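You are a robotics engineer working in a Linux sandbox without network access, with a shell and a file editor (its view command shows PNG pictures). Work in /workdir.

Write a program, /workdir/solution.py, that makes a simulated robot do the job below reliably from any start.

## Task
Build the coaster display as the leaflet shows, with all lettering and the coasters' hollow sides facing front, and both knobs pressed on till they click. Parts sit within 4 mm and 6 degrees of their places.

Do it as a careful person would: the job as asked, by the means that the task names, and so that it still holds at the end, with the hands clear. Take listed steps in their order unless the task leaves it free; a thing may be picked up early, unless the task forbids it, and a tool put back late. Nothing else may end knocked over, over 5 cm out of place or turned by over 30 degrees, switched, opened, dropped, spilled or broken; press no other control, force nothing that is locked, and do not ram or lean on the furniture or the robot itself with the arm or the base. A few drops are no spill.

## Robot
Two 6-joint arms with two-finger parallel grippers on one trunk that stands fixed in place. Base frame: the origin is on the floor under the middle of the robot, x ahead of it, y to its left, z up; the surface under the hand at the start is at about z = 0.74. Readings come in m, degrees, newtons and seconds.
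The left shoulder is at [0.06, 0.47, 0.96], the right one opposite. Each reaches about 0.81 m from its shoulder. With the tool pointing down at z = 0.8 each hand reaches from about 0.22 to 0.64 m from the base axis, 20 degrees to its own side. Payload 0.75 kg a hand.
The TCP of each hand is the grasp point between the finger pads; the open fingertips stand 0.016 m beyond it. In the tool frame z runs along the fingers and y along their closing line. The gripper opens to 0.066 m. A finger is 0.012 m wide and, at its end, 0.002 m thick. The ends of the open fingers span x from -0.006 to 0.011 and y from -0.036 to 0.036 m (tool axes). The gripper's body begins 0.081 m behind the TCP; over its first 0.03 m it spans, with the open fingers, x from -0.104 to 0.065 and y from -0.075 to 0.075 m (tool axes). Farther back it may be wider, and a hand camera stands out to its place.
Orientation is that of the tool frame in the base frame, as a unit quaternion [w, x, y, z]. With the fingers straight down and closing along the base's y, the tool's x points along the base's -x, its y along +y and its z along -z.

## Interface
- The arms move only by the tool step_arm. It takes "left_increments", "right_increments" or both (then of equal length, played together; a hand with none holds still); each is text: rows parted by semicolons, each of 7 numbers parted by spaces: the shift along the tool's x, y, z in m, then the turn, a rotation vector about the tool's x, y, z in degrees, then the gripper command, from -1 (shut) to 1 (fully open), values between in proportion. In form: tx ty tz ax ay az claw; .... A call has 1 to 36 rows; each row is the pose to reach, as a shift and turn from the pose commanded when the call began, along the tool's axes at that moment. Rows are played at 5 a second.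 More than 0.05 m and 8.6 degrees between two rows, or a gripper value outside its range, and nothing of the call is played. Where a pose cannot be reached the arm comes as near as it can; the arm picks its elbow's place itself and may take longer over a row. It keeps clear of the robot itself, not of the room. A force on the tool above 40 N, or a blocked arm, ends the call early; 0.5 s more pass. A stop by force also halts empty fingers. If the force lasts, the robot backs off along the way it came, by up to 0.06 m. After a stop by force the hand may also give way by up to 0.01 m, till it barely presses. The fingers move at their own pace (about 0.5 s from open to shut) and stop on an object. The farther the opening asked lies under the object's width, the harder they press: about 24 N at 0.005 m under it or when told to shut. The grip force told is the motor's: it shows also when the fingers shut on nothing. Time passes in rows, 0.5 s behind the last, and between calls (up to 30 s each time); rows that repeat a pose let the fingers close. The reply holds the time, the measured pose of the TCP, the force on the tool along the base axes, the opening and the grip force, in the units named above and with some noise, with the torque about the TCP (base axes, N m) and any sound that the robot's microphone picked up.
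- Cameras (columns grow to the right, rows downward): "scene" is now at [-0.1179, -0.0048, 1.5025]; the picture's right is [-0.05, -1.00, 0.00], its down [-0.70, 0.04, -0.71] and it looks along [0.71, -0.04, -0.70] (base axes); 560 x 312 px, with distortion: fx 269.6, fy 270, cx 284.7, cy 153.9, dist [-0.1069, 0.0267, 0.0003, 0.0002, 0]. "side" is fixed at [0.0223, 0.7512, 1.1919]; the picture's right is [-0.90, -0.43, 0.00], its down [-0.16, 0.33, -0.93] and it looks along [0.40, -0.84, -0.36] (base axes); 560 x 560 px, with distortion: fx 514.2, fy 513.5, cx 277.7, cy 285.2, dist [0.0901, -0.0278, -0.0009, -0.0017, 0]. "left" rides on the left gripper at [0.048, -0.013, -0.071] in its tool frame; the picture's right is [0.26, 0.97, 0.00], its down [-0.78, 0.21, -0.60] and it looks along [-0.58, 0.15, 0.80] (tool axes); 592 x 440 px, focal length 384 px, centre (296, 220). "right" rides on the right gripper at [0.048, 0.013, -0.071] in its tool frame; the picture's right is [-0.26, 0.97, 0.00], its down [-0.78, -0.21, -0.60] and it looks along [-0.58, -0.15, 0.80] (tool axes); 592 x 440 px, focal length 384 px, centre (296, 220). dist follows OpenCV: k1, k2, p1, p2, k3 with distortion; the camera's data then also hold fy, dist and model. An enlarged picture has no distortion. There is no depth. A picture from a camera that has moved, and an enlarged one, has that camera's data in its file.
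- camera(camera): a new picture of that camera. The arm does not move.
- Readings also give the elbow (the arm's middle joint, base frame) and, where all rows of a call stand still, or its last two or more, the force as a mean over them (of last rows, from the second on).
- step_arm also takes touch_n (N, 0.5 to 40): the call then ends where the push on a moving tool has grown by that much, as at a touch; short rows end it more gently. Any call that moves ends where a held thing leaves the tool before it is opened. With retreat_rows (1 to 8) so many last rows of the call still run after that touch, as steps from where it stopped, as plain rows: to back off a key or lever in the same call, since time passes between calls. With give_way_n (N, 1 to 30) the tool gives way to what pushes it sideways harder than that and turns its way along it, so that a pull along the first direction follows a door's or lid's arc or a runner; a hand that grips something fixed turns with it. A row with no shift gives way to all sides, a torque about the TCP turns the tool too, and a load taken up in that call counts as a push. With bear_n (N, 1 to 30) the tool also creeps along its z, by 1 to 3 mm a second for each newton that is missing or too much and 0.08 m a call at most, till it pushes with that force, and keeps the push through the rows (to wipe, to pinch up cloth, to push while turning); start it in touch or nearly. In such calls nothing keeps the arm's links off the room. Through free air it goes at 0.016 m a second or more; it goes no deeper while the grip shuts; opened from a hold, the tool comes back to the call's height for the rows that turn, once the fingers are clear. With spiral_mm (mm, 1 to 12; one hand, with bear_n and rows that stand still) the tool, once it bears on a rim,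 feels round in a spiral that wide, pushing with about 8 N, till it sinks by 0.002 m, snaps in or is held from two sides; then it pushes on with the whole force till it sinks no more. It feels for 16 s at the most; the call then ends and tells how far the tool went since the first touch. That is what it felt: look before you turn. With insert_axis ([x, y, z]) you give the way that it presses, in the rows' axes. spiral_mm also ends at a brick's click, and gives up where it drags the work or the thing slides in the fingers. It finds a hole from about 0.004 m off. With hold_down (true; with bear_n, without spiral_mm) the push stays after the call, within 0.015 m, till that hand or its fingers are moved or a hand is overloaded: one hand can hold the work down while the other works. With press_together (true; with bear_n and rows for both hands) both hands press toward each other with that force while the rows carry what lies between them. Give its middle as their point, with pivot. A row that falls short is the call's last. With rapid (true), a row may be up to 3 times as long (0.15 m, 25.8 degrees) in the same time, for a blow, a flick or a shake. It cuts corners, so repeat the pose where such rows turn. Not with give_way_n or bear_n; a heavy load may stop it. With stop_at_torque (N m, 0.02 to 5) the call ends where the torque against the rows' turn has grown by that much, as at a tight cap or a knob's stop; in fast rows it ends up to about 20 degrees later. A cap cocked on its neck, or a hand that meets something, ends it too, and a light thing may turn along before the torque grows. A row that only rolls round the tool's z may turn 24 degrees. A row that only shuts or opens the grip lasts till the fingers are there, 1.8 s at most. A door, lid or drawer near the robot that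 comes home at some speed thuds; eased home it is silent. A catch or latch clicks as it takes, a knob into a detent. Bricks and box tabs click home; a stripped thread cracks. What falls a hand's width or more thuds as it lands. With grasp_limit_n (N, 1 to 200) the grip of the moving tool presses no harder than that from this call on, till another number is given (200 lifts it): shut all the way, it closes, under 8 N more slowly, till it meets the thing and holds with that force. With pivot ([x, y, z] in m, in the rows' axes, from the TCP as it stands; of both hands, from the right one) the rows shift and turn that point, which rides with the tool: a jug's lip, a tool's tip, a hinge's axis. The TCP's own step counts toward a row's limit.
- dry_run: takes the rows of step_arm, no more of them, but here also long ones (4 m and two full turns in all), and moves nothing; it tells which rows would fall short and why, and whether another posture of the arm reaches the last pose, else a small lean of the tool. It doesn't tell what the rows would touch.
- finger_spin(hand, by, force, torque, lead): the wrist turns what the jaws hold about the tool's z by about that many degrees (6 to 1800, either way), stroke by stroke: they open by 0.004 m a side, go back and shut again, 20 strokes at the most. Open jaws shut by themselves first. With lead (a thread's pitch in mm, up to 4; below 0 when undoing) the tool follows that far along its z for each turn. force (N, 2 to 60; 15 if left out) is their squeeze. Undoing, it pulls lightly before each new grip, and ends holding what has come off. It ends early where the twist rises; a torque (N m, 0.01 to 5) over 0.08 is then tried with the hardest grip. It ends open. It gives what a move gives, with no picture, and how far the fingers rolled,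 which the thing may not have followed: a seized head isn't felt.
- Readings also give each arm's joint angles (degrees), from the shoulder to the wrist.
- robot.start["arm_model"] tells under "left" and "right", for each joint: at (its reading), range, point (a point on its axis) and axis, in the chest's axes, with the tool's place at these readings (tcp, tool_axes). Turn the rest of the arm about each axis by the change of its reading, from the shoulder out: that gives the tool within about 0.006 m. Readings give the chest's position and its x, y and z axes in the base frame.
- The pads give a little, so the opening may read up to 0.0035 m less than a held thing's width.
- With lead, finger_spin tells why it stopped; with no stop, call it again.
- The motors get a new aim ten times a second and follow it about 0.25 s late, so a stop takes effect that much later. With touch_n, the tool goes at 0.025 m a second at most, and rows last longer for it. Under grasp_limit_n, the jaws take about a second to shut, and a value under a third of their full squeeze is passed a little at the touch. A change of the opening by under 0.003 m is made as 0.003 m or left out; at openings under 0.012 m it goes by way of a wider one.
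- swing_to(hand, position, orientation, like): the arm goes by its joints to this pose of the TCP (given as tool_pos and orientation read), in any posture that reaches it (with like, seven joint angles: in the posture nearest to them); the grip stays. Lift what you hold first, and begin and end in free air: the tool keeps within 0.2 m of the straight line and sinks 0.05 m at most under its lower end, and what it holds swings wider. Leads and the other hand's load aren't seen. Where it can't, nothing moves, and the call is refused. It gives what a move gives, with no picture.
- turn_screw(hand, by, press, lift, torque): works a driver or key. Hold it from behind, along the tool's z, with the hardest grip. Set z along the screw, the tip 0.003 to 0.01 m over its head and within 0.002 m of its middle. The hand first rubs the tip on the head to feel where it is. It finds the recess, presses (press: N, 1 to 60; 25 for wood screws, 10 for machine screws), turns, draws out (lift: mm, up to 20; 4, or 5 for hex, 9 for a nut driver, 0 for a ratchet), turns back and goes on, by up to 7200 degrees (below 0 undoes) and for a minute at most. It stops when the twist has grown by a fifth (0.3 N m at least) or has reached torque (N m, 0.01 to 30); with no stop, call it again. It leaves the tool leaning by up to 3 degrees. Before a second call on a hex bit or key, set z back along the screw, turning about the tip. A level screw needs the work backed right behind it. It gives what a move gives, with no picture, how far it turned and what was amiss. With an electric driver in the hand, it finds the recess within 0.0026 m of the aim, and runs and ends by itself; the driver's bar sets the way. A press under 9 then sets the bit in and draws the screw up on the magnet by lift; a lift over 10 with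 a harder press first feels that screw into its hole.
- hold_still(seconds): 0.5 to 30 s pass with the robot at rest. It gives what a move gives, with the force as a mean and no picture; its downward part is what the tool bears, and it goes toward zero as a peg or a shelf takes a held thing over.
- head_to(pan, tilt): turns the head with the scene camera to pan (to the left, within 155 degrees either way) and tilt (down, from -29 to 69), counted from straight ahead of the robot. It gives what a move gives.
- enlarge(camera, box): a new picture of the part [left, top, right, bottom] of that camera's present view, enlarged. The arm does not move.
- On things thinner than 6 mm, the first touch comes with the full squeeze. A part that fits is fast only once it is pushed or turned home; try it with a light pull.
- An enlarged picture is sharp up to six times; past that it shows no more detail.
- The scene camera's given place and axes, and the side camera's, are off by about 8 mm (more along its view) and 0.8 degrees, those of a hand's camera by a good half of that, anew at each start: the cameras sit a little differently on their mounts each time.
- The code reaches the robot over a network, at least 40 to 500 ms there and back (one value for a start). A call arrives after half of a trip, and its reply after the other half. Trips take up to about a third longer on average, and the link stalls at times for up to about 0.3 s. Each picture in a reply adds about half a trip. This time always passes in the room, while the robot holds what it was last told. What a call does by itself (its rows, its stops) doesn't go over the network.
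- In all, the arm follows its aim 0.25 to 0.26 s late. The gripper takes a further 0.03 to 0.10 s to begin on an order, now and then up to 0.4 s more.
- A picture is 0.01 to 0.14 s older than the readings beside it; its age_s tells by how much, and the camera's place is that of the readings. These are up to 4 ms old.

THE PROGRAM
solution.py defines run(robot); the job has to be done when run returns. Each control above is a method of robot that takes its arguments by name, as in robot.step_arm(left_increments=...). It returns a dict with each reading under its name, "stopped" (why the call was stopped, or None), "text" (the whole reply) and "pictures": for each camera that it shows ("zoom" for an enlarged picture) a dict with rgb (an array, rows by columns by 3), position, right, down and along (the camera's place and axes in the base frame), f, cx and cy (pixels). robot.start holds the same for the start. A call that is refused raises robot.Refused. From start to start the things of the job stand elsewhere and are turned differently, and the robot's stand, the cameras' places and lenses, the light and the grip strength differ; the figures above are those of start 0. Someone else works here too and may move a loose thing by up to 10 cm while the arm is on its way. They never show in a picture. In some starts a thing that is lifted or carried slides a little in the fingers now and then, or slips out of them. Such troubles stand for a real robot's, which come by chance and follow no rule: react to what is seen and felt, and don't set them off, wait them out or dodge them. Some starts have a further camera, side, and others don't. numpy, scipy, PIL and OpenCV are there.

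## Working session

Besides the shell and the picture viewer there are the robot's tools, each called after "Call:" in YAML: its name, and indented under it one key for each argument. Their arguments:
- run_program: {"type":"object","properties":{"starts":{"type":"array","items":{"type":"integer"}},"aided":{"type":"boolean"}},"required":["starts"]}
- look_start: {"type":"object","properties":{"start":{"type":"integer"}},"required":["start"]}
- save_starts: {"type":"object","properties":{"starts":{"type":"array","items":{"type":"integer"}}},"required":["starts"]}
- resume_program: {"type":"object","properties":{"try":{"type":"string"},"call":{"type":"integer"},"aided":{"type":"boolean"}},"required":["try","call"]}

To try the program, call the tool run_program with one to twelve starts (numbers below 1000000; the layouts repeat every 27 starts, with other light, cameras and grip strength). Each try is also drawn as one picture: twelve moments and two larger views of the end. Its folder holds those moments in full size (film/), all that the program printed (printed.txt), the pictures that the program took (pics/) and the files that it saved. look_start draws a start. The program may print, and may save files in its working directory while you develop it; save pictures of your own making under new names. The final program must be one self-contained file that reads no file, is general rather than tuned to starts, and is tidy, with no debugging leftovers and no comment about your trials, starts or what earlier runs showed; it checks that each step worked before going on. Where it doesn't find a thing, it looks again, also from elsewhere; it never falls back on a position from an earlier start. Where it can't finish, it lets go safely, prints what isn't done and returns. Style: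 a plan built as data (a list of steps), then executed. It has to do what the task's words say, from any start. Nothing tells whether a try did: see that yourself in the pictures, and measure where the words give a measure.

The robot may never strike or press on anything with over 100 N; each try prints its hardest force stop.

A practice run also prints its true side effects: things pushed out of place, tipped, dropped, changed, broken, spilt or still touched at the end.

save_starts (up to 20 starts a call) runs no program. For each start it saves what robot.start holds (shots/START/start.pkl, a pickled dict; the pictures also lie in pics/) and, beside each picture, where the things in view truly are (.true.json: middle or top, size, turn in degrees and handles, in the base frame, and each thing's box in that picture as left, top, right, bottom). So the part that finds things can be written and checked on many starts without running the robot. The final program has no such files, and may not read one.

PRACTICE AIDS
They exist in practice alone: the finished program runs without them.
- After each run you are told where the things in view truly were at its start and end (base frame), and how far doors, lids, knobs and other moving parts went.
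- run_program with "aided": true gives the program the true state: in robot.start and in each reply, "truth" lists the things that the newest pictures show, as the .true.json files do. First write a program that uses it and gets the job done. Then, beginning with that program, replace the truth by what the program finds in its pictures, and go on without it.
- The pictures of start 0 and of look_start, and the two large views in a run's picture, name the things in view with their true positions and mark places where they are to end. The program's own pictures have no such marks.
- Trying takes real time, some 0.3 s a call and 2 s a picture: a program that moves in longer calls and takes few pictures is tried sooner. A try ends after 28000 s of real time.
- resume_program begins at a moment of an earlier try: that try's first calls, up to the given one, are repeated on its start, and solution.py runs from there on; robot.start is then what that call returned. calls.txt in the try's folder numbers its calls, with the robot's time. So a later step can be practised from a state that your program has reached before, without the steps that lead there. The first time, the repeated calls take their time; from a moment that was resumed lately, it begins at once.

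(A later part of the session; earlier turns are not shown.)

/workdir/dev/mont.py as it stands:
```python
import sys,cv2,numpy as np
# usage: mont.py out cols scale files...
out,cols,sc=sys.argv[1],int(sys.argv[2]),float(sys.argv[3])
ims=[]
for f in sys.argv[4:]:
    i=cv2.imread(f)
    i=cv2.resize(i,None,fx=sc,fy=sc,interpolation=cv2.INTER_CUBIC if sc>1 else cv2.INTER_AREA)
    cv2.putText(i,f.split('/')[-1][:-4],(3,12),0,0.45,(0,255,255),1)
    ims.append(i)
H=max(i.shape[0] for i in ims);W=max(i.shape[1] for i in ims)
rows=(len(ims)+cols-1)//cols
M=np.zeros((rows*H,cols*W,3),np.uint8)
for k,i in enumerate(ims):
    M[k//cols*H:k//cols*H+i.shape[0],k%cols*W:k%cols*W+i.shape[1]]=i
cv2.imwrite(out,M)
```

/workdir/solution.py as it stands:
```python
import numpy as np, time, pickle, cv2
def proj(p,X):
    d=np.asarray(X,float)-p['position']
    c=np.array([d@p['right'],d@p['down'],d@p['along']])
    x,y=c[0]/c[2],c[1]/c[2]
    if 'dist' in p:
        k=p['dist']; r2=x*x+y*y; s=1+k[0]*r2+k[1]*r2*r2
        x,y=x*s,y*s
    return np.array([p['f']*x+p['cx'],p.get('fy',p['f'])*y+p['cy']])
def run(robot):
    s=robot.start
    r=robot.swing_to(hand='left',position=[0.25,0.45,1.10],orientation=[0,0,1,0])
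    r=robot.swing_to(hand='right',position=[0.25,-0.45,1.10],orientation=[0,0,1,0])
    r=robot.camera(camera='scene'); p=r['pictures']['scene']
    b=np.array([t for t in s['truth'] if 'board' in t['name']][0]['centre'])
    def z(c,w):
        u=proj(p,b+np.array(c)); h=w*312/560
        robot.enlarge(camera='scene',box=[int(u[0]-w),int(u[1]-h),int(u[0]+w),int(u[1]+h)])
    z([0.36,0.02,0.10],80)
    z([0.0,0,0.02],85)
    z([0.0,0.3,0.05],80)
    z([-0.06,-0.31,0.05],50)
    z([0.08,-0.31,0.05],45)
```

Call:
run_program:
  starts: [5,14,21,26]
  aided: true

```text
start 5: the program ran to its end; ended at 7 s after 8 calls; force stops 0; side effects: none; picture: runs/004_start5/film.png
truly, at the start (base frame, m): terrazzo display plinth middle [0.492, -0.001, 0.777], turned -90.0 degrees; slotted oak riser middle [0.367, -0.002, 0.771], turned -90.0 degrees; purple display coaster middle [0.381, -0.322, 0.8], turned -90.0 degrees; blue display coaster middle [0.543, -0.305, 0.8], turned -90.0 degrees; green display coaster middle [0.273, -0.322, 0.8], turned -90.0 degrees; yellow display coaster middle [0.435, -0.305, 0.8], turned -90.0 degrees; orange display coaster middle [0.327, -0.306, 0.8], turned -90.0 degrees; red display coaster middle [0.489, -0.321, 0.8], turned -90.0 degrees; sign post middle [0.521, 0.339, 0.852], turned -90.0 degrees; sign post middle [0.521, 0.269, 0.852], turned -90.0 degrees; header sign middle [0.277, 0.026, 0.769], turned 103.0 degrees; black price tile middle [0.341, 0.303, 0.774], turned -90.0 degrees; white price tile middle [0.281, 0.303, 0.774], turned -90.0 degrees; post knob middle [0.438, 0.358, 0.762], turned -23.0 degrees; post knob middle [0.431, 0.269, 0.762], turned -90.0 degrees; coaster display work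 board middle [0.407, -0.001, 0.753], turned -90.0 degrees
truly, at the end (base frame, m): terrazzo display plinth middle [0.492, -0.001, 0.777], turned -90.0 degrees; slotted oak riser middle [0.367, -0.002, 0.771], turned -90.0 degrees; purple display coaster middle [0.381, -0.322, 0.8], turned -90.0 degrees; blue display coaster middle [0.543, -0.305, 0.8], turned -90.0 degrees; green display coaster middle [0.273, -0.322, 0.8], turned -90.0 degrees; yellow display coaster middle [0.435, -0.305, 0.8], turned -90.0 degrees; orange display coaster middle [0.327, -0.306, 0.8], turned -90.0 degrees; red display coaster middle [0.489, -0.321, 0.8], turned -90.0 degrees; sign post middle [0.521, 0.339, 0.852], turned -90.0 degrees; sign post middle [0.521, 0.269, 0.852], turned -90.0 degrees; header sign middle [0.277, 0.026, 0.769], turned 103.0 degrees; black price tile middle [0.341, 0.303, 0.774], turned -90.0 degrees; white price tile middle [0.281, 0.303, 0.774], turned -90.0 degrees; post knob middle [0.438, 0.358, 0.762], turned -23.0 degrees; post knob middle [0.431, 0.269, 0.762], turned -90.0 degrees

start 14: the program ran to its end; ended at 5 s after 8 calls; force stops 0; side effects: none; picture: runs/004_start14/film.png
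truly, at the start (base frame, m): terrazzo display plinth middle [0.541, -0.011, 0.777], turned 83.0 degrees; slotted oak riser middle [0.421, -0.041, 0.771], turned -91.0 degrees; purple display coaster middle [0.43, -0.361, 0.8], turned -91.0 degrees; blue display coaster middle [0.592, -0.347, 0.8], turned -91.0 degrees; green display coaster middle [0.322, -0.359, 0.8], turned -91.0 degrees; yellow display coaster middle [0.484, -0.345, 0.8], turned -91.0 degrees; orange display coaster middle [0.376, -0.344, 0.8], turned -91.0 degrees; red display coaster middle [0.538, -0.362, 0.8], turned -91.0 degrees; sign post middle [0.58, 0.297, 0.852], turned -91.0 degrees; sign post middle [0.579, 0.227, 0.852], turned -91.0 degrees; header sign middle [0.365, -0.04, 0.769], turned -95.0 degrees; black price tile middle [0.4, 0.265, 0.774], turned -91.0 degrees; white price tile middle [0.34, 0.265, 0.774], turned -91.0 degrees; post knob middle [0.475, 0.313, 0.762], turned 6.0 degrees; post knob middle [0.489, 0.229, 0.762], turned -91.0 degrees; coaster display work board middle [0.461, -0.041, 0.753], turned -91.0 degrees
truly, at the end (base frame, m): terrazzo display plinth middle [0.541, -0.011, 0.777], turned 83.0 degrees; slotted oak riser middle [0.421, -0.041, 0.771], turned -91.0 degrees; purple display coaster middle [0.43, -0.361, 0.8], turned -91.0 degrees; blue display coaster middle [0.592, -0.347, 0.8], turned -91.0 degrees; green display coaster middle [0.322, -0.359, 0.8], turned -91.0 degrees; yellow display coaster middle [0.484, -0.345, 0.8], turned -91.0 degrees; orange display coaster middle [0.376, -0.344, 0.8], turned -91.0 degrees; red display coaster middle [0.538, -0.362, 0.8], turned -91.0 degrees; sign post middle [0.58, 0.297, 0.852],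 turned -91.0 degrees; sign post middle [0.579, 0.227, 0.852], turned -91.0 degrees; header sign middle [0.365, -0.04, 0.769], turned -95.0 degrees; black price tile middle [0.4, 0.265, 0.774], turned -91.0 degrees; white price tile middle [0.34, 0.265, 0.774], turned -91.0 degrees; post knob middle [0.475, 0.313, 0.762], turned 6.0 degrees; post knob middle [0.489, 0.229, 0.762], turned -91.0 degrees

start 21: the program ran to its end; ended at 7 s after 8 calls; force stops 0; side effects: none; picture: runs/004_start21/film.png
truly, at the start (base frame, m): terrazzo display plinth middle [0.567, 0.012, 0.773], turned -91.0 degrees; slotted oak riser middle [0.363, -0.065, 0.771], turned 94.0 degrees; purple display coaster middle [0.388, -0.322, 0.8], turned -90.0 degrees; blue display coaster middle [0.55, -0.306, 0.8], turned -90.0 degrees; green display coaster middle [0.28, -0.322, 0.8], turned -90.0 degrees; yellow display coaster middle [0.442, -0.306, 0.8], turned -90.0 degrees; orange display coaster middle [0.334, -0.306, 0.8], turned -90.0 degrees; red display coaster middle [0.496, -0.322, 0.8], turned -90.0 degrees; sign post middle [0.531, 0.338, 0.852], turned -90.0 degrees; sign post middle [0.531, 0.268, 0.852], turned -90.0 degrees; header sign middle [0.295, -0.002, 0.769], turned -90.0 degrees; black price tile middle [0.351, 0.303, 0.774], turned -90.0 degrees; white price tile middle [0.291, 0.303, 0.774], turned -90.0 degrees; post knob middle [0.461, 0.349, 0.762], turned 28.0 degrees; post knob middle [0.449, 0.197, 0.762], turned -17.0 degrees; coaster display work board middle [0.415, -0.002, 0.753], turned -90.0 degrees
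truly, at the end (base frame, m): terrazzo display plinth middle [0.567, 0.012, 0.773], turned -91.0 degrees; slotted oak riser middle [0.363, -0.065, 0.771], turned 94.0 degrees; purple display coaster middle [0.388, -0.322, 0.8], turned -90.0 degrees; blue display coaster middle [0.55, -0.306, 0.8], turned -90.0 degrees; green display coaster middle [0.28, -0.322, 0.8], turned -90.0 degrees; yellow display coaster middle [0.442, -0.306, 0.8], turned -90.0 degrees; orange display coaster middle [0.334, -0.306, 0.8], turned -90.0 degrees; red display coaster middle [0.496, -0.322, 0.8], turned -90.0 degrees; sign post middle [0.531, 0.338, 0.852], turned -90.0 degrees; sign post middle [0.531, 0.268, 0.852], turned -90.0 degrees; header sign middle [0.295, -0.002, 0.769], turned -90.0 degrees; black price tile middle [0.351, 0.303, 0.774], turned -90.0 degrees; white price tile middle [0.291, 0.303, 0.774], turned -90.0 degrees; post knob middle [0.461, 0.349, 0.762], turned 28.0 degrees; post knob middle [0.449, 0.197, 0.762], turned -17.0 degrees

start 26: the program ran to its end; ended at 4 s after 8 calls; force stops 0; side effects: none; picture: runs/004_start26/film.png
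truly, at the start (base frame, m): terrazzo display plinth middle [0.574, -0.046, 0.777], turned 88.0 degrees; slotted oak riser middle [0.462, -0.131, 0.771], turned 93.0 degrees; purple display coaster middle [0.488, -0.376, 0.8], turned -89.0 degrees; blue display coaster middle [0.65, -0.356, 0.8], turned -89.0 degrees; green display coaster middle [0.38, -0.379, 0.8], turned -89.0 degrees; yellow display coaster middle [0.542, -0.359, 0.8], turned -89.0 degrees; orange display coaster middle [0.434, -0.361, 0.8], turned -89.0 degrees; red display coaster middle [0.596, -0.373, 0.8], turned -89.0 degrees; sign post middle [0.614, 0.288, 0.852], turned -89.0 degrees; sign post middle [0.615, 0.218, 0.852], turned -89.0 degrees; header sign middle [0.387, -0.058, 0.769], turned -89.0 degrees; black price tile middle [0.434, 0.248, 0.774], turned -89.0 degrees; white price tile middle [0.374, 0.247, 0.774], turned -89.0 degrees; post knob middle [0.531, 0.332, 0.762], turned 139.0 degrees; post knob middle [0.533, 0.225, 0.762], turned -35.0 degrees; coaster display work board middle [0.507, -0.055, 0.753], turned -89.0 degrees
truly, at the end (base frame, m): terrazzo display plinth middle [0.574, -0.046, 0.777], turned 88.0 degrees; slotted oak riser middle [0.462, -0.131, 0.771], turned 93.0 degrees; purple display coaster middle [0.488, -0.376, 0.8], turned -89.0 degrees; blue display coaster middle [0.65, -0.356, 0.8], turned -89.0 degrees; green display coaster middle [0.38, -0.379, 0.8], turned -89.0 degrees; yellow display coaster middle [0.542, -0.359, 0.8], turned -89.0 degrees; orange display coaster middle [0.434, -0.361, 0.8], turned -89.0 degrees; red display coaster middle [0.596, -0.373, 0.8], turned -89.0 degrees; sign post middle [0.614, 0.288, 0.852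], turned -89.0 degrees; sign post middle [0.615, 0.218, 0.852], turned -89.0 degrees; header sign middle [0.387, -0.058, 0.769], turned -89.0 degrees; black price tile middle [0.434, 0.248, 0.774], turned -89.0 degrees; white price tile middle [0.374, 0.247, 0.774], turned -89.0 degrees; post knob middle [0.531, 0.332, 0.762], turned 139.0 degrees; post knob middle [0.533, 0.225, 0.762], turned -35.0 degrees
```

```bash
cd /workdir; python3 dev/mont.py dev/a.png 2 1.5 runs/004_start{5,14,21,26}/pics/005_zoom.png;python3 dev/mont.py dev/b.png 2 1.5 runs/004_start{5,14,21,26}/pics/004_zoom.png; python3 dev/mont.py dev/c.png 4 0.9 runs/004_start{5,14,21,26}/pics/006_zoom.png runs/004_start{5,14,21,26}/pics/007_zoom.png runs/004_start{5,14,21,26}/pics/008_zoom.png
```

```text
(no output)
```

View /workdir/dev/a.png

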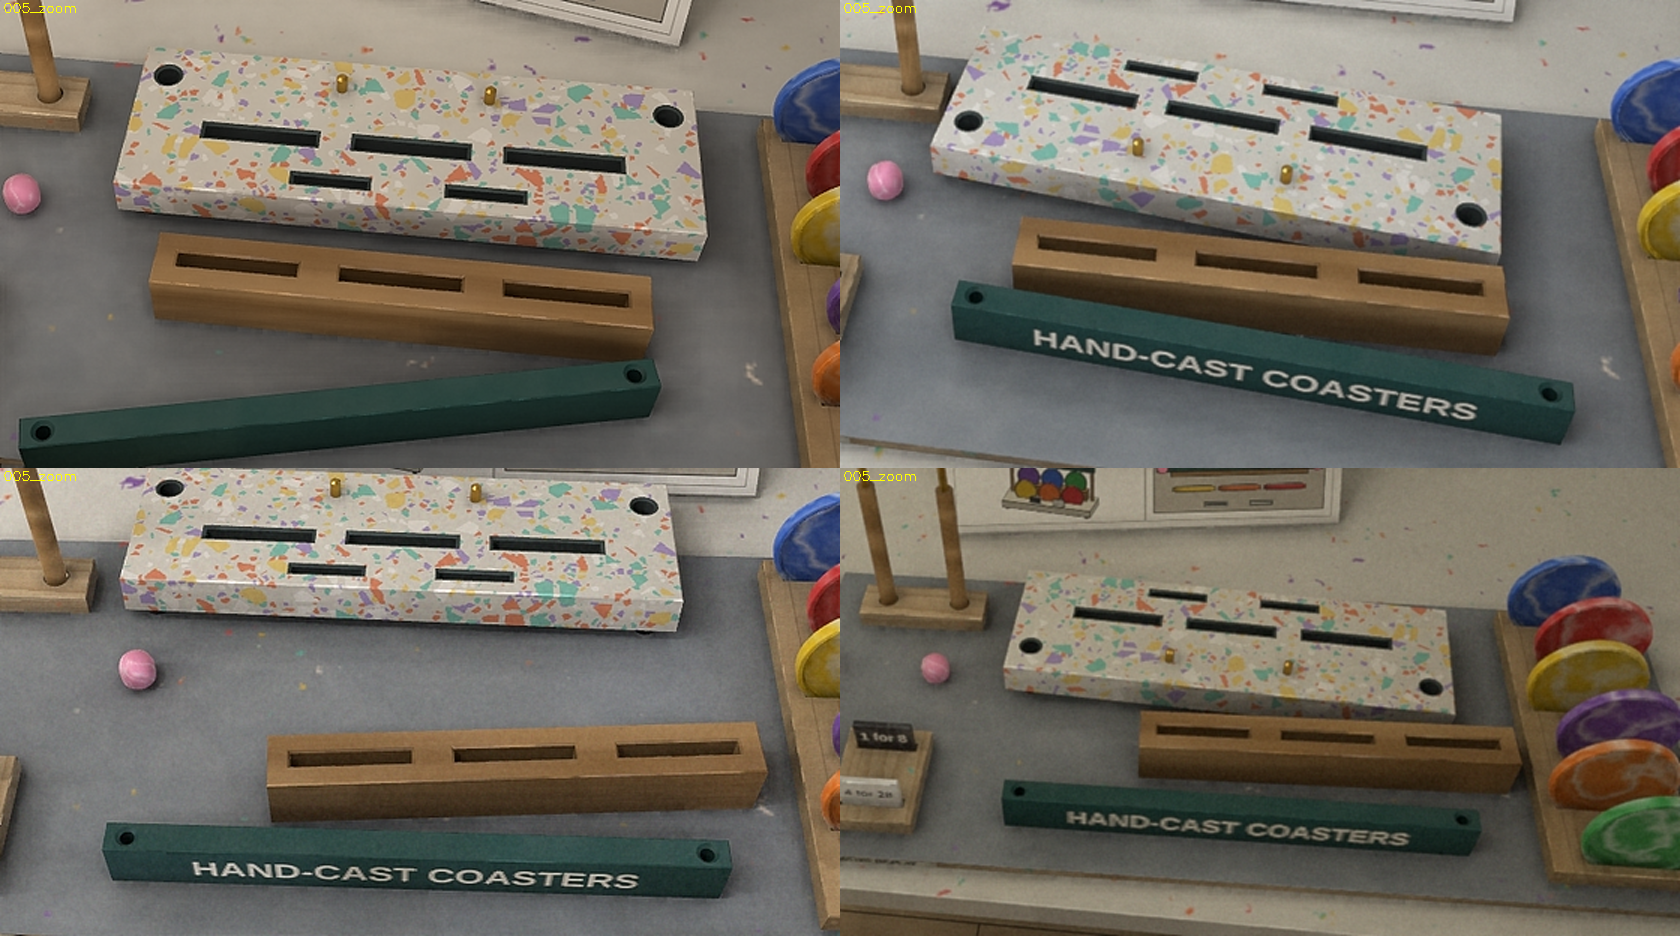

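View /workdir/dev/b.png

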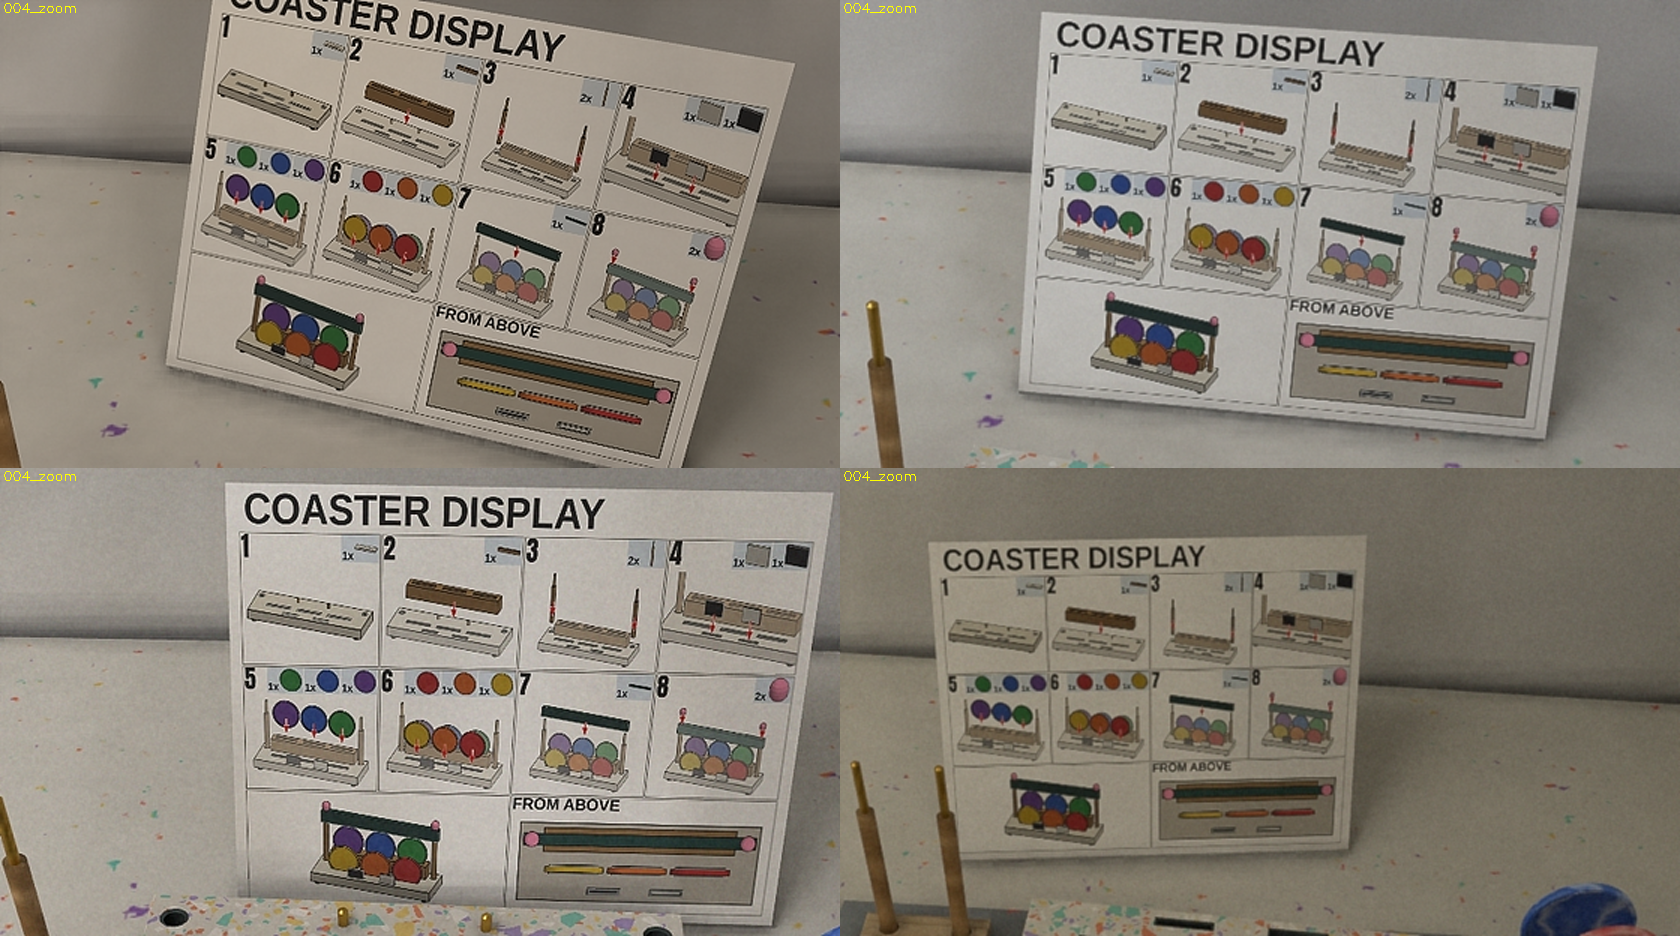

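View /workdir/dev/c.png

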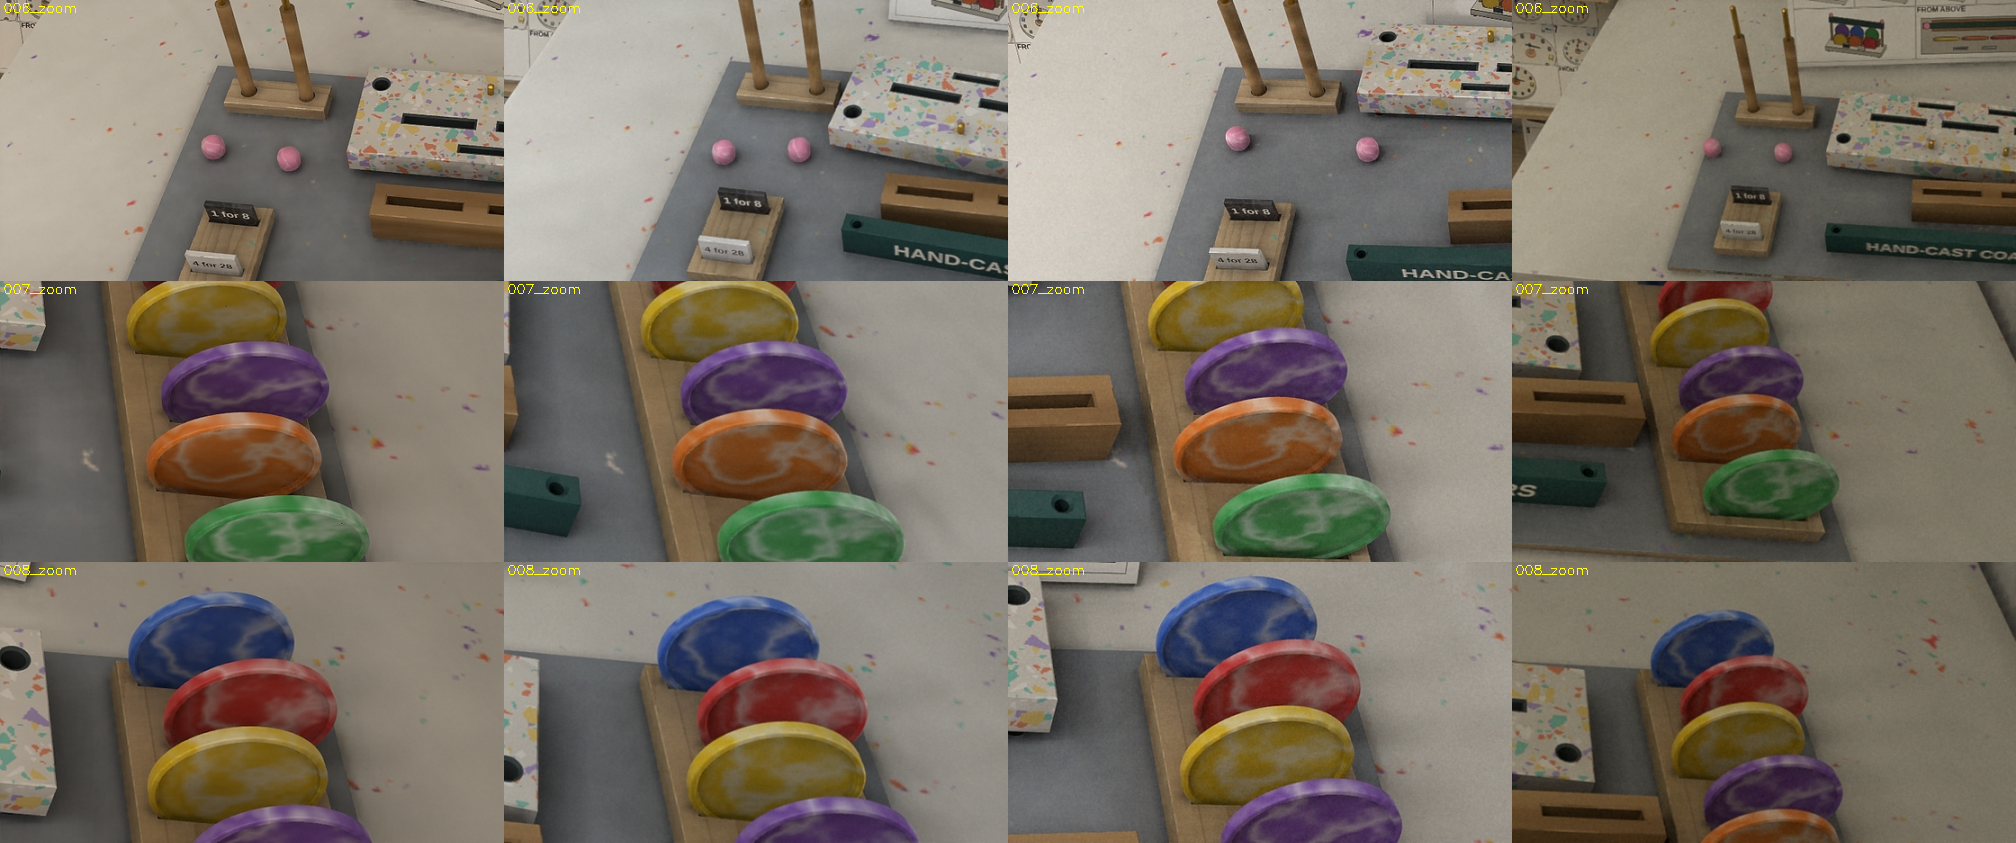

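```bash
cd /workdir; mkdir -p src; cat > dev/kin0.py <<'E'
import pickle, numpy as np
from scipy.spatial.transform import Rotation as Rot
np.set_printoptions(precision=4,suppress=True,linewidth=150)
for s in (0,1,2,5):
  d=pickle.load(open(f'shots/{s}/start.pkl','rb'))
  for h in ('left','right'):
    m=d['arm_model'][h]
    P=np.array(m['point']);A=np.array(m['axis']);q=np.radians(m['at'])
    tcp=np.array(m['tcp']);R=np.array(m['tool_axes']).T
    # go to zero config
    for j in range(6,-1,-1):
        if j==2: continue
        r=Rot.from_rotvec(-A[j]/np.linalg.norm(A[j])*q[j]).as_matrix()
        P[j+1:]=(P[j+1:]-P[j])@r.T+P[j]; A[j+1:]=A[j+1:]@r.T; tcp=r@(tcp-P[j])+P[j]; R=r@R
    if s==0: print(h,'\n',np.hstack([P,A]),'\n',R)
    print(tcp, d['chest position'], d['head pan, tilt'], d['pictures']['scene']['position'], d['pictures']['scene']['f'], d['pictures'][h]['f'])
    p=d['pictures'][h]; Rt=Rot.from_quat(np.roll(d[h+'_orientation'],-1)).as_matrix()
    print('  cam',Rt.T@(p['position']-d[h+'_tool_pos']),Rt.T@p['right'],Rt.T@p['along'])
E
python3 dev/kin0.py; python3 - <<'E'
import pickle,numpy as np
for s in range(40):
    d=pickle.load(open(f'/workdir/shots/{s}/start.pkl','rb'))
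    p=d['pictures']['scene']
    print(s,p['position'],p['f'],p['dist'][:2],d['head pan, tilt'],d['pictures']['left']['f'],d['pictures']['right']['f'],d['left_tool_pos'],d['right_tool_pos'],d['pictures']['side']['position'])
E
```

```text
left 
 [[ 0.06    0.47   -0.0481  0.      0.     -1.    ]
 [ 0.06    0.47    0.     -0.      0.9999  0.    ]
 [ 0.06    0.47    0.      0.      0.      0.    ]
 [ 0.1195  0.47    0.3    -0.      0.9999 -0.    ]
 [ 0.1195  0.47    0.5    -0.     -0.     -1.    ]
 [ 0.1195  0.47    0.6     0.      1.     -0.    ]
 [ 0.1196  0.47    0.7047 -0.0001 -0.0001 -1.    ]] 
 [[ 1.      0.0008 -0.0007]
 [-0.0008  1.      0.0001]
 [ 0.0006 -0.0001  1.    ]]
[0.1195 0.47   0.7998] [-0.0, 0.0, 0.9599] [-3.1, 44.4] [-0.1179 -0.0048  1.5025] 269.6 383.7
  cam [ 0.0478 -0.0135 -0.0708] [ 0.2555  0.9668 -0.0006] [-0.5756  0.1526  0.8034]
right 
 [[ 0.06   -0.47   -0.048   0.      0.      1.    ]
 [ 0.06   -0.47   -0.      0.      1.      0.    ]
 [ 0.06   -0.47   -0.      0.      0.      0.    ]
 [ 0.1196 -0.47    0.3     0.      1.      0.    ]
 [ 0.1195 -0.47    0.5     0.      0.      1.    ]
 [ 0.1196 -0.4699  0.6     0.      1.     -0.    ]
 [ 0.1196 -0.4699  0.7047 -0.     -0.      1.    ]] 
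 [[ 1.     -0.0008 -0.0008]
 [ 0.0008  1.     -0.    ]
 [ 0.0008 -0.      1.    ]]
[ 0.1195 -0.47    0.7998] [-0.0, 0.0, 0.9599] [-3.1, 44.4] [-0.1179 -0.0048  1.5025] 269.6 383.7
  cam [ 0.0488  0.0136 -0.0711] [-0.2568  0.9664 -0.0006] [-0.5746 -0.1522  0.8042]
[0.1196 0.47   0.7997] [0.0001, 0.0002, 0.9601] [-10.3, 41.2] [-0.1165 -0.0165  1.5075] 276.4 383.7
  cam [ 0.0472 -0.0128 -0.071 ] [0.2556 0.9667 0.0011] [-0.5761  0.1514  0.8033]
[ 0.1194 -0.47    0.7997] [0.0001, 0.0002, 0.9601] [-10.3, 41.2] [-0.1165 -0.0165  1.5075] 276.4 383.7
  cam [ 0.0484  0.0118 -0.0713] [-0.2574  0.9663  0.0011] [-0.5766 -0.1545  0.8023]
[0.1195 0.47   0.7996] [0.0002, 0.0, 0.9601] [-6.9, 42.8] [-0.117  -0.0109  1.5051] 243.6 383.7
  cam [ 0.0476 -0.0132 -0.0709] [0.2552 0.9669 0.0021] [-0.5775  0.1507  0.8024]
[ 0.1195 -0.47    0.7998] [0.0002, 0.0, 0.9601] [-6.9, 42.8] [-0.117  -0.0109  1.5051] 243.6 383.7
  cam [ 0.0486  0.0129 -0.0712] [-0.2576  0.9662  0.0008] [-0.5769 -0.1544  0.8021]
[0.1194 0.4701 0.7997] [0.0001, 0.0001, 0.9601] [6.5, 51.2] [-0.1251  0.0094  1.4924] 271.6 383.7
  cam [ 0.0483 -0.0132 -0.0711] [ 0.2569  0.9664 -0.0001] [-0.5774  0.1535  0.8019]
[ 0.1195 -0.47    0.7998] [0.0001, 0.0001, 0.9601] [6.5, 51.2] [-0.1251  0.0094  1.4924] 271.6 383.7
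  cam [ 0.0486  0.0134 -0.0713] [-0.2554  0.9668 -0.0017] [-0.5769 -0.1509  0.8028]
0 [-0.1179 -0.0048  1.5025] 269.6 [-0.1069  0.0267] [-3.1, 44.4] 383.7 383.7 [0.34, 0.0948, 1.0383] [0.3147, -0.1613, 1.0432] [0.0223 0.7512 1.1919]
1 [-0.1165 -0.0165  1.5075] 276.4 [-0.1069  0.0267] [-10.3, 41.2] 383.7 383.7 [0.272, 0.1006, 1.055] [0.316, -0.1583, 1.0442] [0.0127 1.0778 1.388 ]
2 [-0.117  -0.0109  1.5051] 243.6 [-0.1069  0.0267] [-6.9, 42.8] 383.7 383.7 [0.3323, 0.1211, 1.04] [0.3336, -0.1141, 1.0327] [0.094  1.1083 1.1988]
3 [-0.1203  0.0148  1.5004] 231.1 [-0.1069  0.0267] [9.7, 45.8] 383.7 383.7 [0.3691, 0.1952, 1.0007] [0.3272, -0.1316, 1.0032] [0.2585 1.1624 1.1443]
4 [-0.1202 -0.0194  1.5019] 285.2 [-0.1069  0.0267] [-12.6, 44.8] 383.7 383.7 [0.325, 0.1395, 1.054] [0.3312, -0.1225, 1.0416] [0.1474 1.4241 1.5997]
5 [-0.1251  0.0094  1.4924] 271.6 [-0.1069  0.0267] [6.5, 51.2] 383.7 383.7 [0.3793, 0.1749, 0.9992] [0.2632, -0.1189, 1.0777] [0.2746 1.5712 1.2412]
6 [-0.1287  0.0124  1.4884] 257.0 [-0.1069  0.0267] [9.0, 54.0] 383.7 383.7 [0.3895, 0.2087, 1.0177] [0.3437, -0.076, 0.9763] [0.3561 0.8863 1.1446]
7 [-0.1212  0.0109  1.4981] 280.7 [-0.1069  0.0267] [7.2, 47.3] 383.7 383.7 [0.3377, 0.1025, 0.977] [0.3278, -0.1306, 1.0427] [-0.0226  1.131   1.3291]
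8 [-0.1135  0.0122  1.5122] 212.3 [-0.1069  0.0267] [7.4, 38.4] 383.7 383.7 [0.2707, 0.1019, 1.0628] [0.3219, -0.1453, 1.0283] [0.0494 0.7733 1.1205]
9 [-0.1268 -0.0212  1.493 ] 284.2 [-0.1069  0.0267] [-14.8, 50.8] 383.7 383.7 [0.3433, 0.0808, 0.9765] [0.3446, -0.2363, 1.055] [0.0909 0.7225 1.2606]
10 [-0.1305 -0.0091  1.4859] 245.1 [-0.1069  0.0267] [-6.7, 55.8] 383.7 383.7 [0.3252, 0.1387, 0.9982] [0.3726, -0.1885, 1.0246] [0.021  0.7232 1.2408]
11 [-0.1264 -0.0233  1.4944] 263.0 [-0.1069  0.0267] [-16.1, 49.8] 383.7 383.7 [0.3444, 0.0769, 1.0093] [0.3132, -0.1643, 1.0769] [0.0668 0.75   1.1405]
12 [-0.1295  0.0181  1.4887] 259.0 [-0.1069  0.0267] [13.2, 53.8] 383.7 383.7 [0.3624, 0.2082, 1.0358] [0.2653, -0.1157, 1.0712] [0.0154 0.7719 1.1502]
13 [-0.129   0.0111  1.4879] 265.4 [-0.1069  0.0267] [8.1, 54.4] 383.7 383.7 [0.3197, 0.1508, 1.0081] [0.3142, -0.1621, 1.074] [0.3761 1.2056 1.141 ]
14 [-0.1156  0.0104  1.5074] 274.1 [-0.1069  0.0267] [6.5, 41.3] 383.7 383.7 [0.3372, 0.1046, 0.9781] [0.3212, -0.1469, 1.0403] [0.2093 1.1168 1.2564]
15 [-0.1284 -0.0022  1.4876] 263.8 [-0.1069  0.0267] [-1.6, 54.6] 383.7 383.7 [0.3397, 0.0986, 1.0446] [0.3055, -0.1785, 1.0712] [0.0707 0.7605 1.1523]
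16 [-1.2830e-01  7.0000e-04  1.4876e+00] 279.2 [-0.1069  0.0267] [0.5, 54.6] 383.7 383.7 [0.3339, 0.1171, 0.9992] [0.3616, -0.2596, 1.0712] [-0.4895  1.1898  1.4374]
17 [-0.1205 -0.003   1.4981] 241.9 [-0.1069  0.0267] [-1.9, 47.3] 383.7 383.7 [0.2763, 0.086, 1.0679] [0.3111, -0.1683, 1.0994] [-3.0000e-04  1.0315e+00  1.2805e+00]
18 [-0.1187 -0.0208  1.5052] 238.1 [-0.1069  0.0267] [-13.2, 42.7] 383.7 383.7 [0.3621, 0.2088, 1.0027] [0.27, -0.1026, 1.0564] [-0.1557 -0.4508  1.2765]
19 [-0.1175  0.0034  1.5032] 283.7 [-0.1069  0.0267] [2.2, 44.0] 383.7 383.7 [0.3355, 0.1097, 1.0059] [0.3577, -0.2162, 1.0453] [0.3406 0.82   1.1617]
20 [-0.1224  0.0054  1.4954] 240.2 [-0.1069  0.0267] [3.7, 49.1] 383.7 383.7 [0.3278, 0.1326, 1.0096] [0.316, -0.1588, 1.0554] [0.2127 0.9008 1.1448]
21 [-0.129   0.0039  1.487 ] 267.0 [-0.1069  0.0267] [2.9, 55.0] 383.7 383.7 [0.3293, 0.1293, 1.0174] [0.2659, -0.1136, 1.0696] [-0.0347  1.0924  1.2642]
22 [-0.1317 -0.0092  1.4845] 218.5 [-0.1069  0.0267] [-7.0, 56.8] 383.7 383.7 [0.2843, 0.0551, 1.0566] [0.3593, -0.2123, 1.0627] [0.2789 0.8046 1.2162]
23 [-0.1254 -0.0104  1.4921] 216.8 [-0.1069  0.0267] [-7.3, 51.4] 383.7 383.7 [0.3382, 0.1028, 1.0142] [0.3119, -0.1665, 1.0862] [0.1324 0.794  1.0736]
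24 [-0.1223 -0.0061  1.4957] 221.0 [-0.1069  0.0267] [-4.1, 48.9] 383.7 383.7 [0.3368, 0.106, 1.0294] [0.3154, -0.1595, 1.0456] [-0.2843  0.4164  1.2431]
25 [-0.1333 -0.0134  1.4835] 229.8 [-0.1069  0.0267] [-10.3, 57.6] 383.7 383.7 [0.3199, 0.1518, 1.027] [0.3159, -0.1586, 1.0356] [0.6186 0.933  1.0945]
26 [-0.1249  0.0087  1.4926] 222.9 [-0.1069  0.0267] [6.0, 51.1] 383.7 383.7 [0.3304, 0.1253, 1.0466] [0.3154, -0.1596, 1.094] [-0.0559  1.0038  1.4067]
27 [-0.1167  0.0044  1.5045] 261.3 [-0.1069  0.0267] [2.8, 43.2] 383.7 383.7 [0.3804, 0.1711, 0.9776] [0.2582, -0.1304, 1.0947] [0.0898 0.7763 1.2027]
28 [-0.1192 -0.0138  1.5019] 233.7 [-0.1069  0.0267] [-8.9, 44.8] 383.7 383.7 [0.2747, 0.0934, 1.0538] [0.2725, -0.0953, 1.0676] [-0.1634  1.4681  1.3667]
29 [-0.119   0.0041  1.5006] 270.4 [-0.1069  0.0267] [2.7, 45.7] 383.7 383.7 [0.3169, 0.1578, 1.0387] [0.3194, -0.1519, 1.0587] [0.2126 0.7704 1.1824]
30 [-0.1294 -0.0209  1.4875] 250.1 [-0.1069  0.0267] [-15.1, 53.8] 383.7 383.7 [0.334, 0.1149, 0.977] [0.321, -0.147, 1.0417] [0.4348 0.7708 1.2807]
31 [-0.1218  0.0179  1.4991] 245.4 [-0.1069  0.0267] [11.9, 46.7] 383.7 383.7 [0.3137, 0.1643, 1.0997] [0.3146, -0.1613, 1.0693] [0.2308 0.7506 1.2615]
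32 [-0.1245  0.0089  1.493 ] 263.3 [-0.1069  0.0267] [6.2, 50.8] 383.7 383.7 [0.3176, 0.1565, 1.0575] [0.3277, -0.1298, 1.043] [0.2758 1.5251 1.4248]
33 [-0.1204 -0.0061  1.4986] 267.0 [-0.1069  0.0267] [-4.0, 47.0] 383.7 383.7 [0.3363, 0.2489, 1.0356] [0.3389, -0.0955, 0.9769] [0.258  0.8262 1.2688]
34 [-0.1183 -0.0063  1.502 ] 262.9 [-0.1069  0.0267] [-4.0, 44.7] 383.7 383.7 [0.3371, 0.1062, 1.0069] [0.329, -0.1275, 1.0506] [0.1557 1.6359 1.1679]
35 [-0.1168 -0.0203  1.5084] 242.4 [-0.1069  0.0267] [-12.7, 40.7] 383.7 383.7 [0.3368, 0.1038, 0.9766] [0.3315, -0.1201, 1.027] [0.0554 1.0997 1.3424]
36 [-0.1248 -0.0018  1.492 ] 214.0 [-0.1069  0.0267] [-1.3, 51.5] 383.7 383.7 [0.271, 0.1016, 1.0889] [0.3565, -0.2626, 1.0696] [0.2451 0.7632 1.2577]
37 [-0.1178  0.0194  1.5061] 221.3 [-0.1069  0.0267] [12.3, 42.2] 383.7 383.7 [0.332, 0.1224, 1.0381] [0.3682, -0.1965, 1.0309] [0.1775 0.7915 1.2676]
38 [-0.1244 -0.0221  1.4966] 281.4 [-0.1069  0.0267] [-15.0, 48.3] 383.7 383.7 [0.2765, 0.0864, 1.067] [0.2614, -0.1235, 1.0818] [0.413  0.8238 1.0689]
39 [-0.1283  0.0171  1.49  ] 242.1 [-0.1069  0.0267] [12.3, 52.9] 383.7 383.7 [0.3213, 0.1487, 1.0628] [0.386, -0.1582, 0.9773] [0.2882 0.8383 1.1615]
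```

```bash
cd /workdir; cat > dev/base.py <<'E'
import numpy as np, time, pickle, cv2
from scipy.spatial.transform import Rotation as Rot
np.set_printoptions(precision=4,suppress=True,linewidth=160)
def unit(v): v=np.asarray(v,float); return v/np.linalg.norm(v)
def rot(v): return Rot.from_rotvec(np.asarray(v,float)).as_matrix()
def rotvec(R): return Rot.from_matrix(R).as_rotvec()
def pose(R=np.eye(3),p=(0,0,0)):
    T=np.eye(4);T[:3,:3]=R;T[:3,3]=p;return T
def inv(T): return pose(T[:3,:3].T,-T[:3,:3].T@T[:3,3])
def tool(p,z,x):
    z=unit(z); x=unit(np.asarray(x,float)-z*np.dot(x,z)); return pose(np.column_stack([x,np.cross(z,x),z]),p)
def proj(p,X):
    d=np.asarray(X,float)-p['position']
    c=np.array([d@p['right'],d@p['down'],d@p['along']])
    x,y=c[0]/c[2],c[1]/c[2]
    if 'dist' in p:
        k=p['dist']; r2=x*x+y*y; s=1+k[0]*r2+k[1]*r2*r2
        x,y=x*s,y*s
    return np.array([p['f']*x+p['cx'],p.get('fy',p['f'])*y+p['cy']])
def ik(hand,T):
    s=1 if hand=='right' else -1
    w=T[:3,3]-0.2*T[:3,2]-[0.06,-0.47*s,0.96]
    a=np.arctan2(w[1],w[0]); r=np.hypot(w[0],w[1]); d=np.hypot(r,w[2])
    L1=np.hypot(.0595,.3);L2=.3;b=np.arctan2(.0595,.3)
    if d>L1+L2: return None,d
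    g=np.arccos((d*d-L1*L1-L2*L2)/(2*L1*L2))
    up=np.arctan2(r,w[2])-np.arctan2(L2*np.sin(g),L1+L2*np.cos(g))
    q1=up-b;q3=g+b
    M=(rot([0,0,a])@rot([0,q1+q3,0])).T@T[:3,:3]
    e=Rot.from_matrix(M).as_euler('ZYZ')
    return np.degrees([s*a,q1,0,q3,s*e[0],e[1],s*e[2]]),d
LOG=[]
class Rob:
    def __init__(s,robot):
        s.r=robot; s.last=robot.start; s.n=0
        s.cmd={h:s.read(h) for h in ('left','right')}; s.grip={'left':1,'right':1}
        LOG.append(('start',{},robot.start))
    def call(s,name,**k):
        r=getattr(s.r,name)(**k); s.n+=1
        if 'left_tool_pos' in r: s.last=r
        LOG.append((name,k,r,{h:s.cmd[h].copy() for h in s.cmd},s.last))
        if r.get('stopped'): print('  stopped:',r['stopped'])
        return r
    def read(s,h): return pose(Rot.from_quat(np.roll(s.last[h+'_orientation'],-1)).as_matrix(),s.last[h+'_tool_pos'])
    def swing(s,h,T):
        q,d=ik(h,T)
        s.cmd[h]=T.copy()
        return s.call('swing_to',hand=h,position=[float(v) for v in T[:3,3]],orientation=[float(v) for v in np.roll(Rot.from_matrix(T[:3,:3]).as_quat(),1)],like=[float(v) for v in q])
    def rows(s,h,T,n,grip,hold):
        D=inv(s.cmd[h])@T; v=np.degrees(rotvec(D[:3,:3])); out=[]
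        for i in list(range(1,n+1))+[n]*hold:
            out.append(' '.join('%.5f'%x for x in [*(D[:3,3]*i/n),*(v*i/n),grip]))
        return '; '.join(out)
    def move(s,goals,step=0.03,grip=None,hold=0,**k):
        n=1
        for h,T in goals.items():
            D=inv(s.cmd[h])@T
            n=max(n,int(np.ceil(np.linalg.norm(D[:3,3])/step)),int(np.ceil(np.degrees(np.linalg.norm(rotvec(D[:3,:3])))/7)))
            if grip is not None: s.grip[h]=grip
        a={h+'_increments':s.rows(h,T,n,s.grip[h],hold) for h,T in goals.items()}
        for h,T in goals.items(): s.cmd[h]=T.copy()
        return s.call('step_arm',**a,**k)
    def cam(s,c): return s.call('camera',camera=c)['pictures'][c]
    def zoom(s,c,box): return s.call('enlarge',camera=c,box=[int(round(b)) for b in box])['pictures']['zoom']
    def zoom_at(s,c,p,X,w):
        u=proj(p,X); H,W=p['rgb'].shape[:2]; h=w*H/W
        u=np.clip(u,[w,h],[W-w,H-h])
        return s.zoom(c,[u[0]-w,u[1]-h,u[0]+w,u[1]+h])
    def truth(s,key): return [t for t in s.last['truth'] if key in t['name']]
    def show(s,h,tag=''):
        T=s.read(h);C=s.cmd[h]
        print(tag,h,'t=%.1f'%s.last['t'],'pos',T[:3,3],'err mm',np.round((T[:3,3]-C[:3,3])*1000,1),'deg',np.round(np.degrees(rotvec(T[:3,:3]@C[:3,:3].T)),2),'F',s.last[h+'_wrist_force'],'open',s.last[h+'_opening'],s.last[h+'_grasp_force'])
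def save(): pickle.dump(LOG,open('log.pkl','wb'))
def park(R):
    R.swing('left',tool([0.25,0.47,1.10],[0,0,-1],[-1,0,0]))
    R.swing('right',tool([0.25,-0.47,1.10],[0,0,-1],[-1,0,0]))
E
cat > dev/e1.py <<'E'
CAM={'left':np.array([0.048,-0.013,-0.071]),'right':np.array([0.048,0.013,-0.071])}
def run(robot):
    R=Rob(robot); park(R)
    tr=robot.start['truth']
    pl=np.array([t for t in tr if 'plinth' in t['name']][0]['centre'])
    b=np.array([t for t in tr if 'board' in t['name']][0]['centre'])
    p=R.cam('scene')
    for dx in (0.12,0.02,-0.08,-0.15):
        for dy in (0.32,0.13,-0.1,-0.32):
            R.zoom_at('scene',p,b+[dx,dy,0.03],46)
    R.zoom_at('scene',p,b+[0.11,0.3,0.15],46)
    rng=np.random.default_rng(1)
    for h,s in (('left',1),('right',-1)):
        k=0
        while k<22:
            pos=np.array([rng.uniform(0.3,0.55),s*rng.uniform(-0.1,0.25),rng.uniform(0.90,1.05)])
            if pos[1]>0.12 and pos[2]<1.0: continue
            if pos[1]<-0.12 and pos[2]<0.93: continue
            look=unit(pl+[0,s*rng.uniform(0,0.1),0.015]-pos)
            if look[2]>-0.5: continue
            az=rng.uniform(0,2*np.pi)
            Tc=tool(pos,look,[np.cos(az),np.sin(az),0])
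            T=Tc@pose(rot([0,np.radians(28),0]))
            if T[2,2]>-0.5: continue
            q,d=ik(h,T)
            if q is None or d>0.58 or abs(q[4])>100 or abs(q[6])>160 or not 25<q[5]<115: continue
            up=R.cmd[h].copy(); up[2,3]=max(up[2,3],1.05)
            if ik(h,up)[1]<0.6: R.move({h:up})
            try:
                T2=T.copy(); T2[2,3]=max(T[2,3],1.05)
                if ik(h,T2)[1]>0.6: T2=T
                R.swing(h,T2); R.move({h:T},grip=[1,-1,0][k%3],hold=3)
            except robot.Refused as e:
                print(e); continue
            R.show(h,k); print(q,R.last[h+'_joint angles'])
            R.cam(h); k+=1
            if k%4==0:
                R.zoom_at('scene',p,T[:3,3]-0.07*T[:3,2],70)
        up=R.cmd[h].copy(); up[2,3]=1.06; R.move({h:up})
        park(R)
    save()
E
cat dev/base.py dev/e1.py > solution.py
```

```text
(no output)
```

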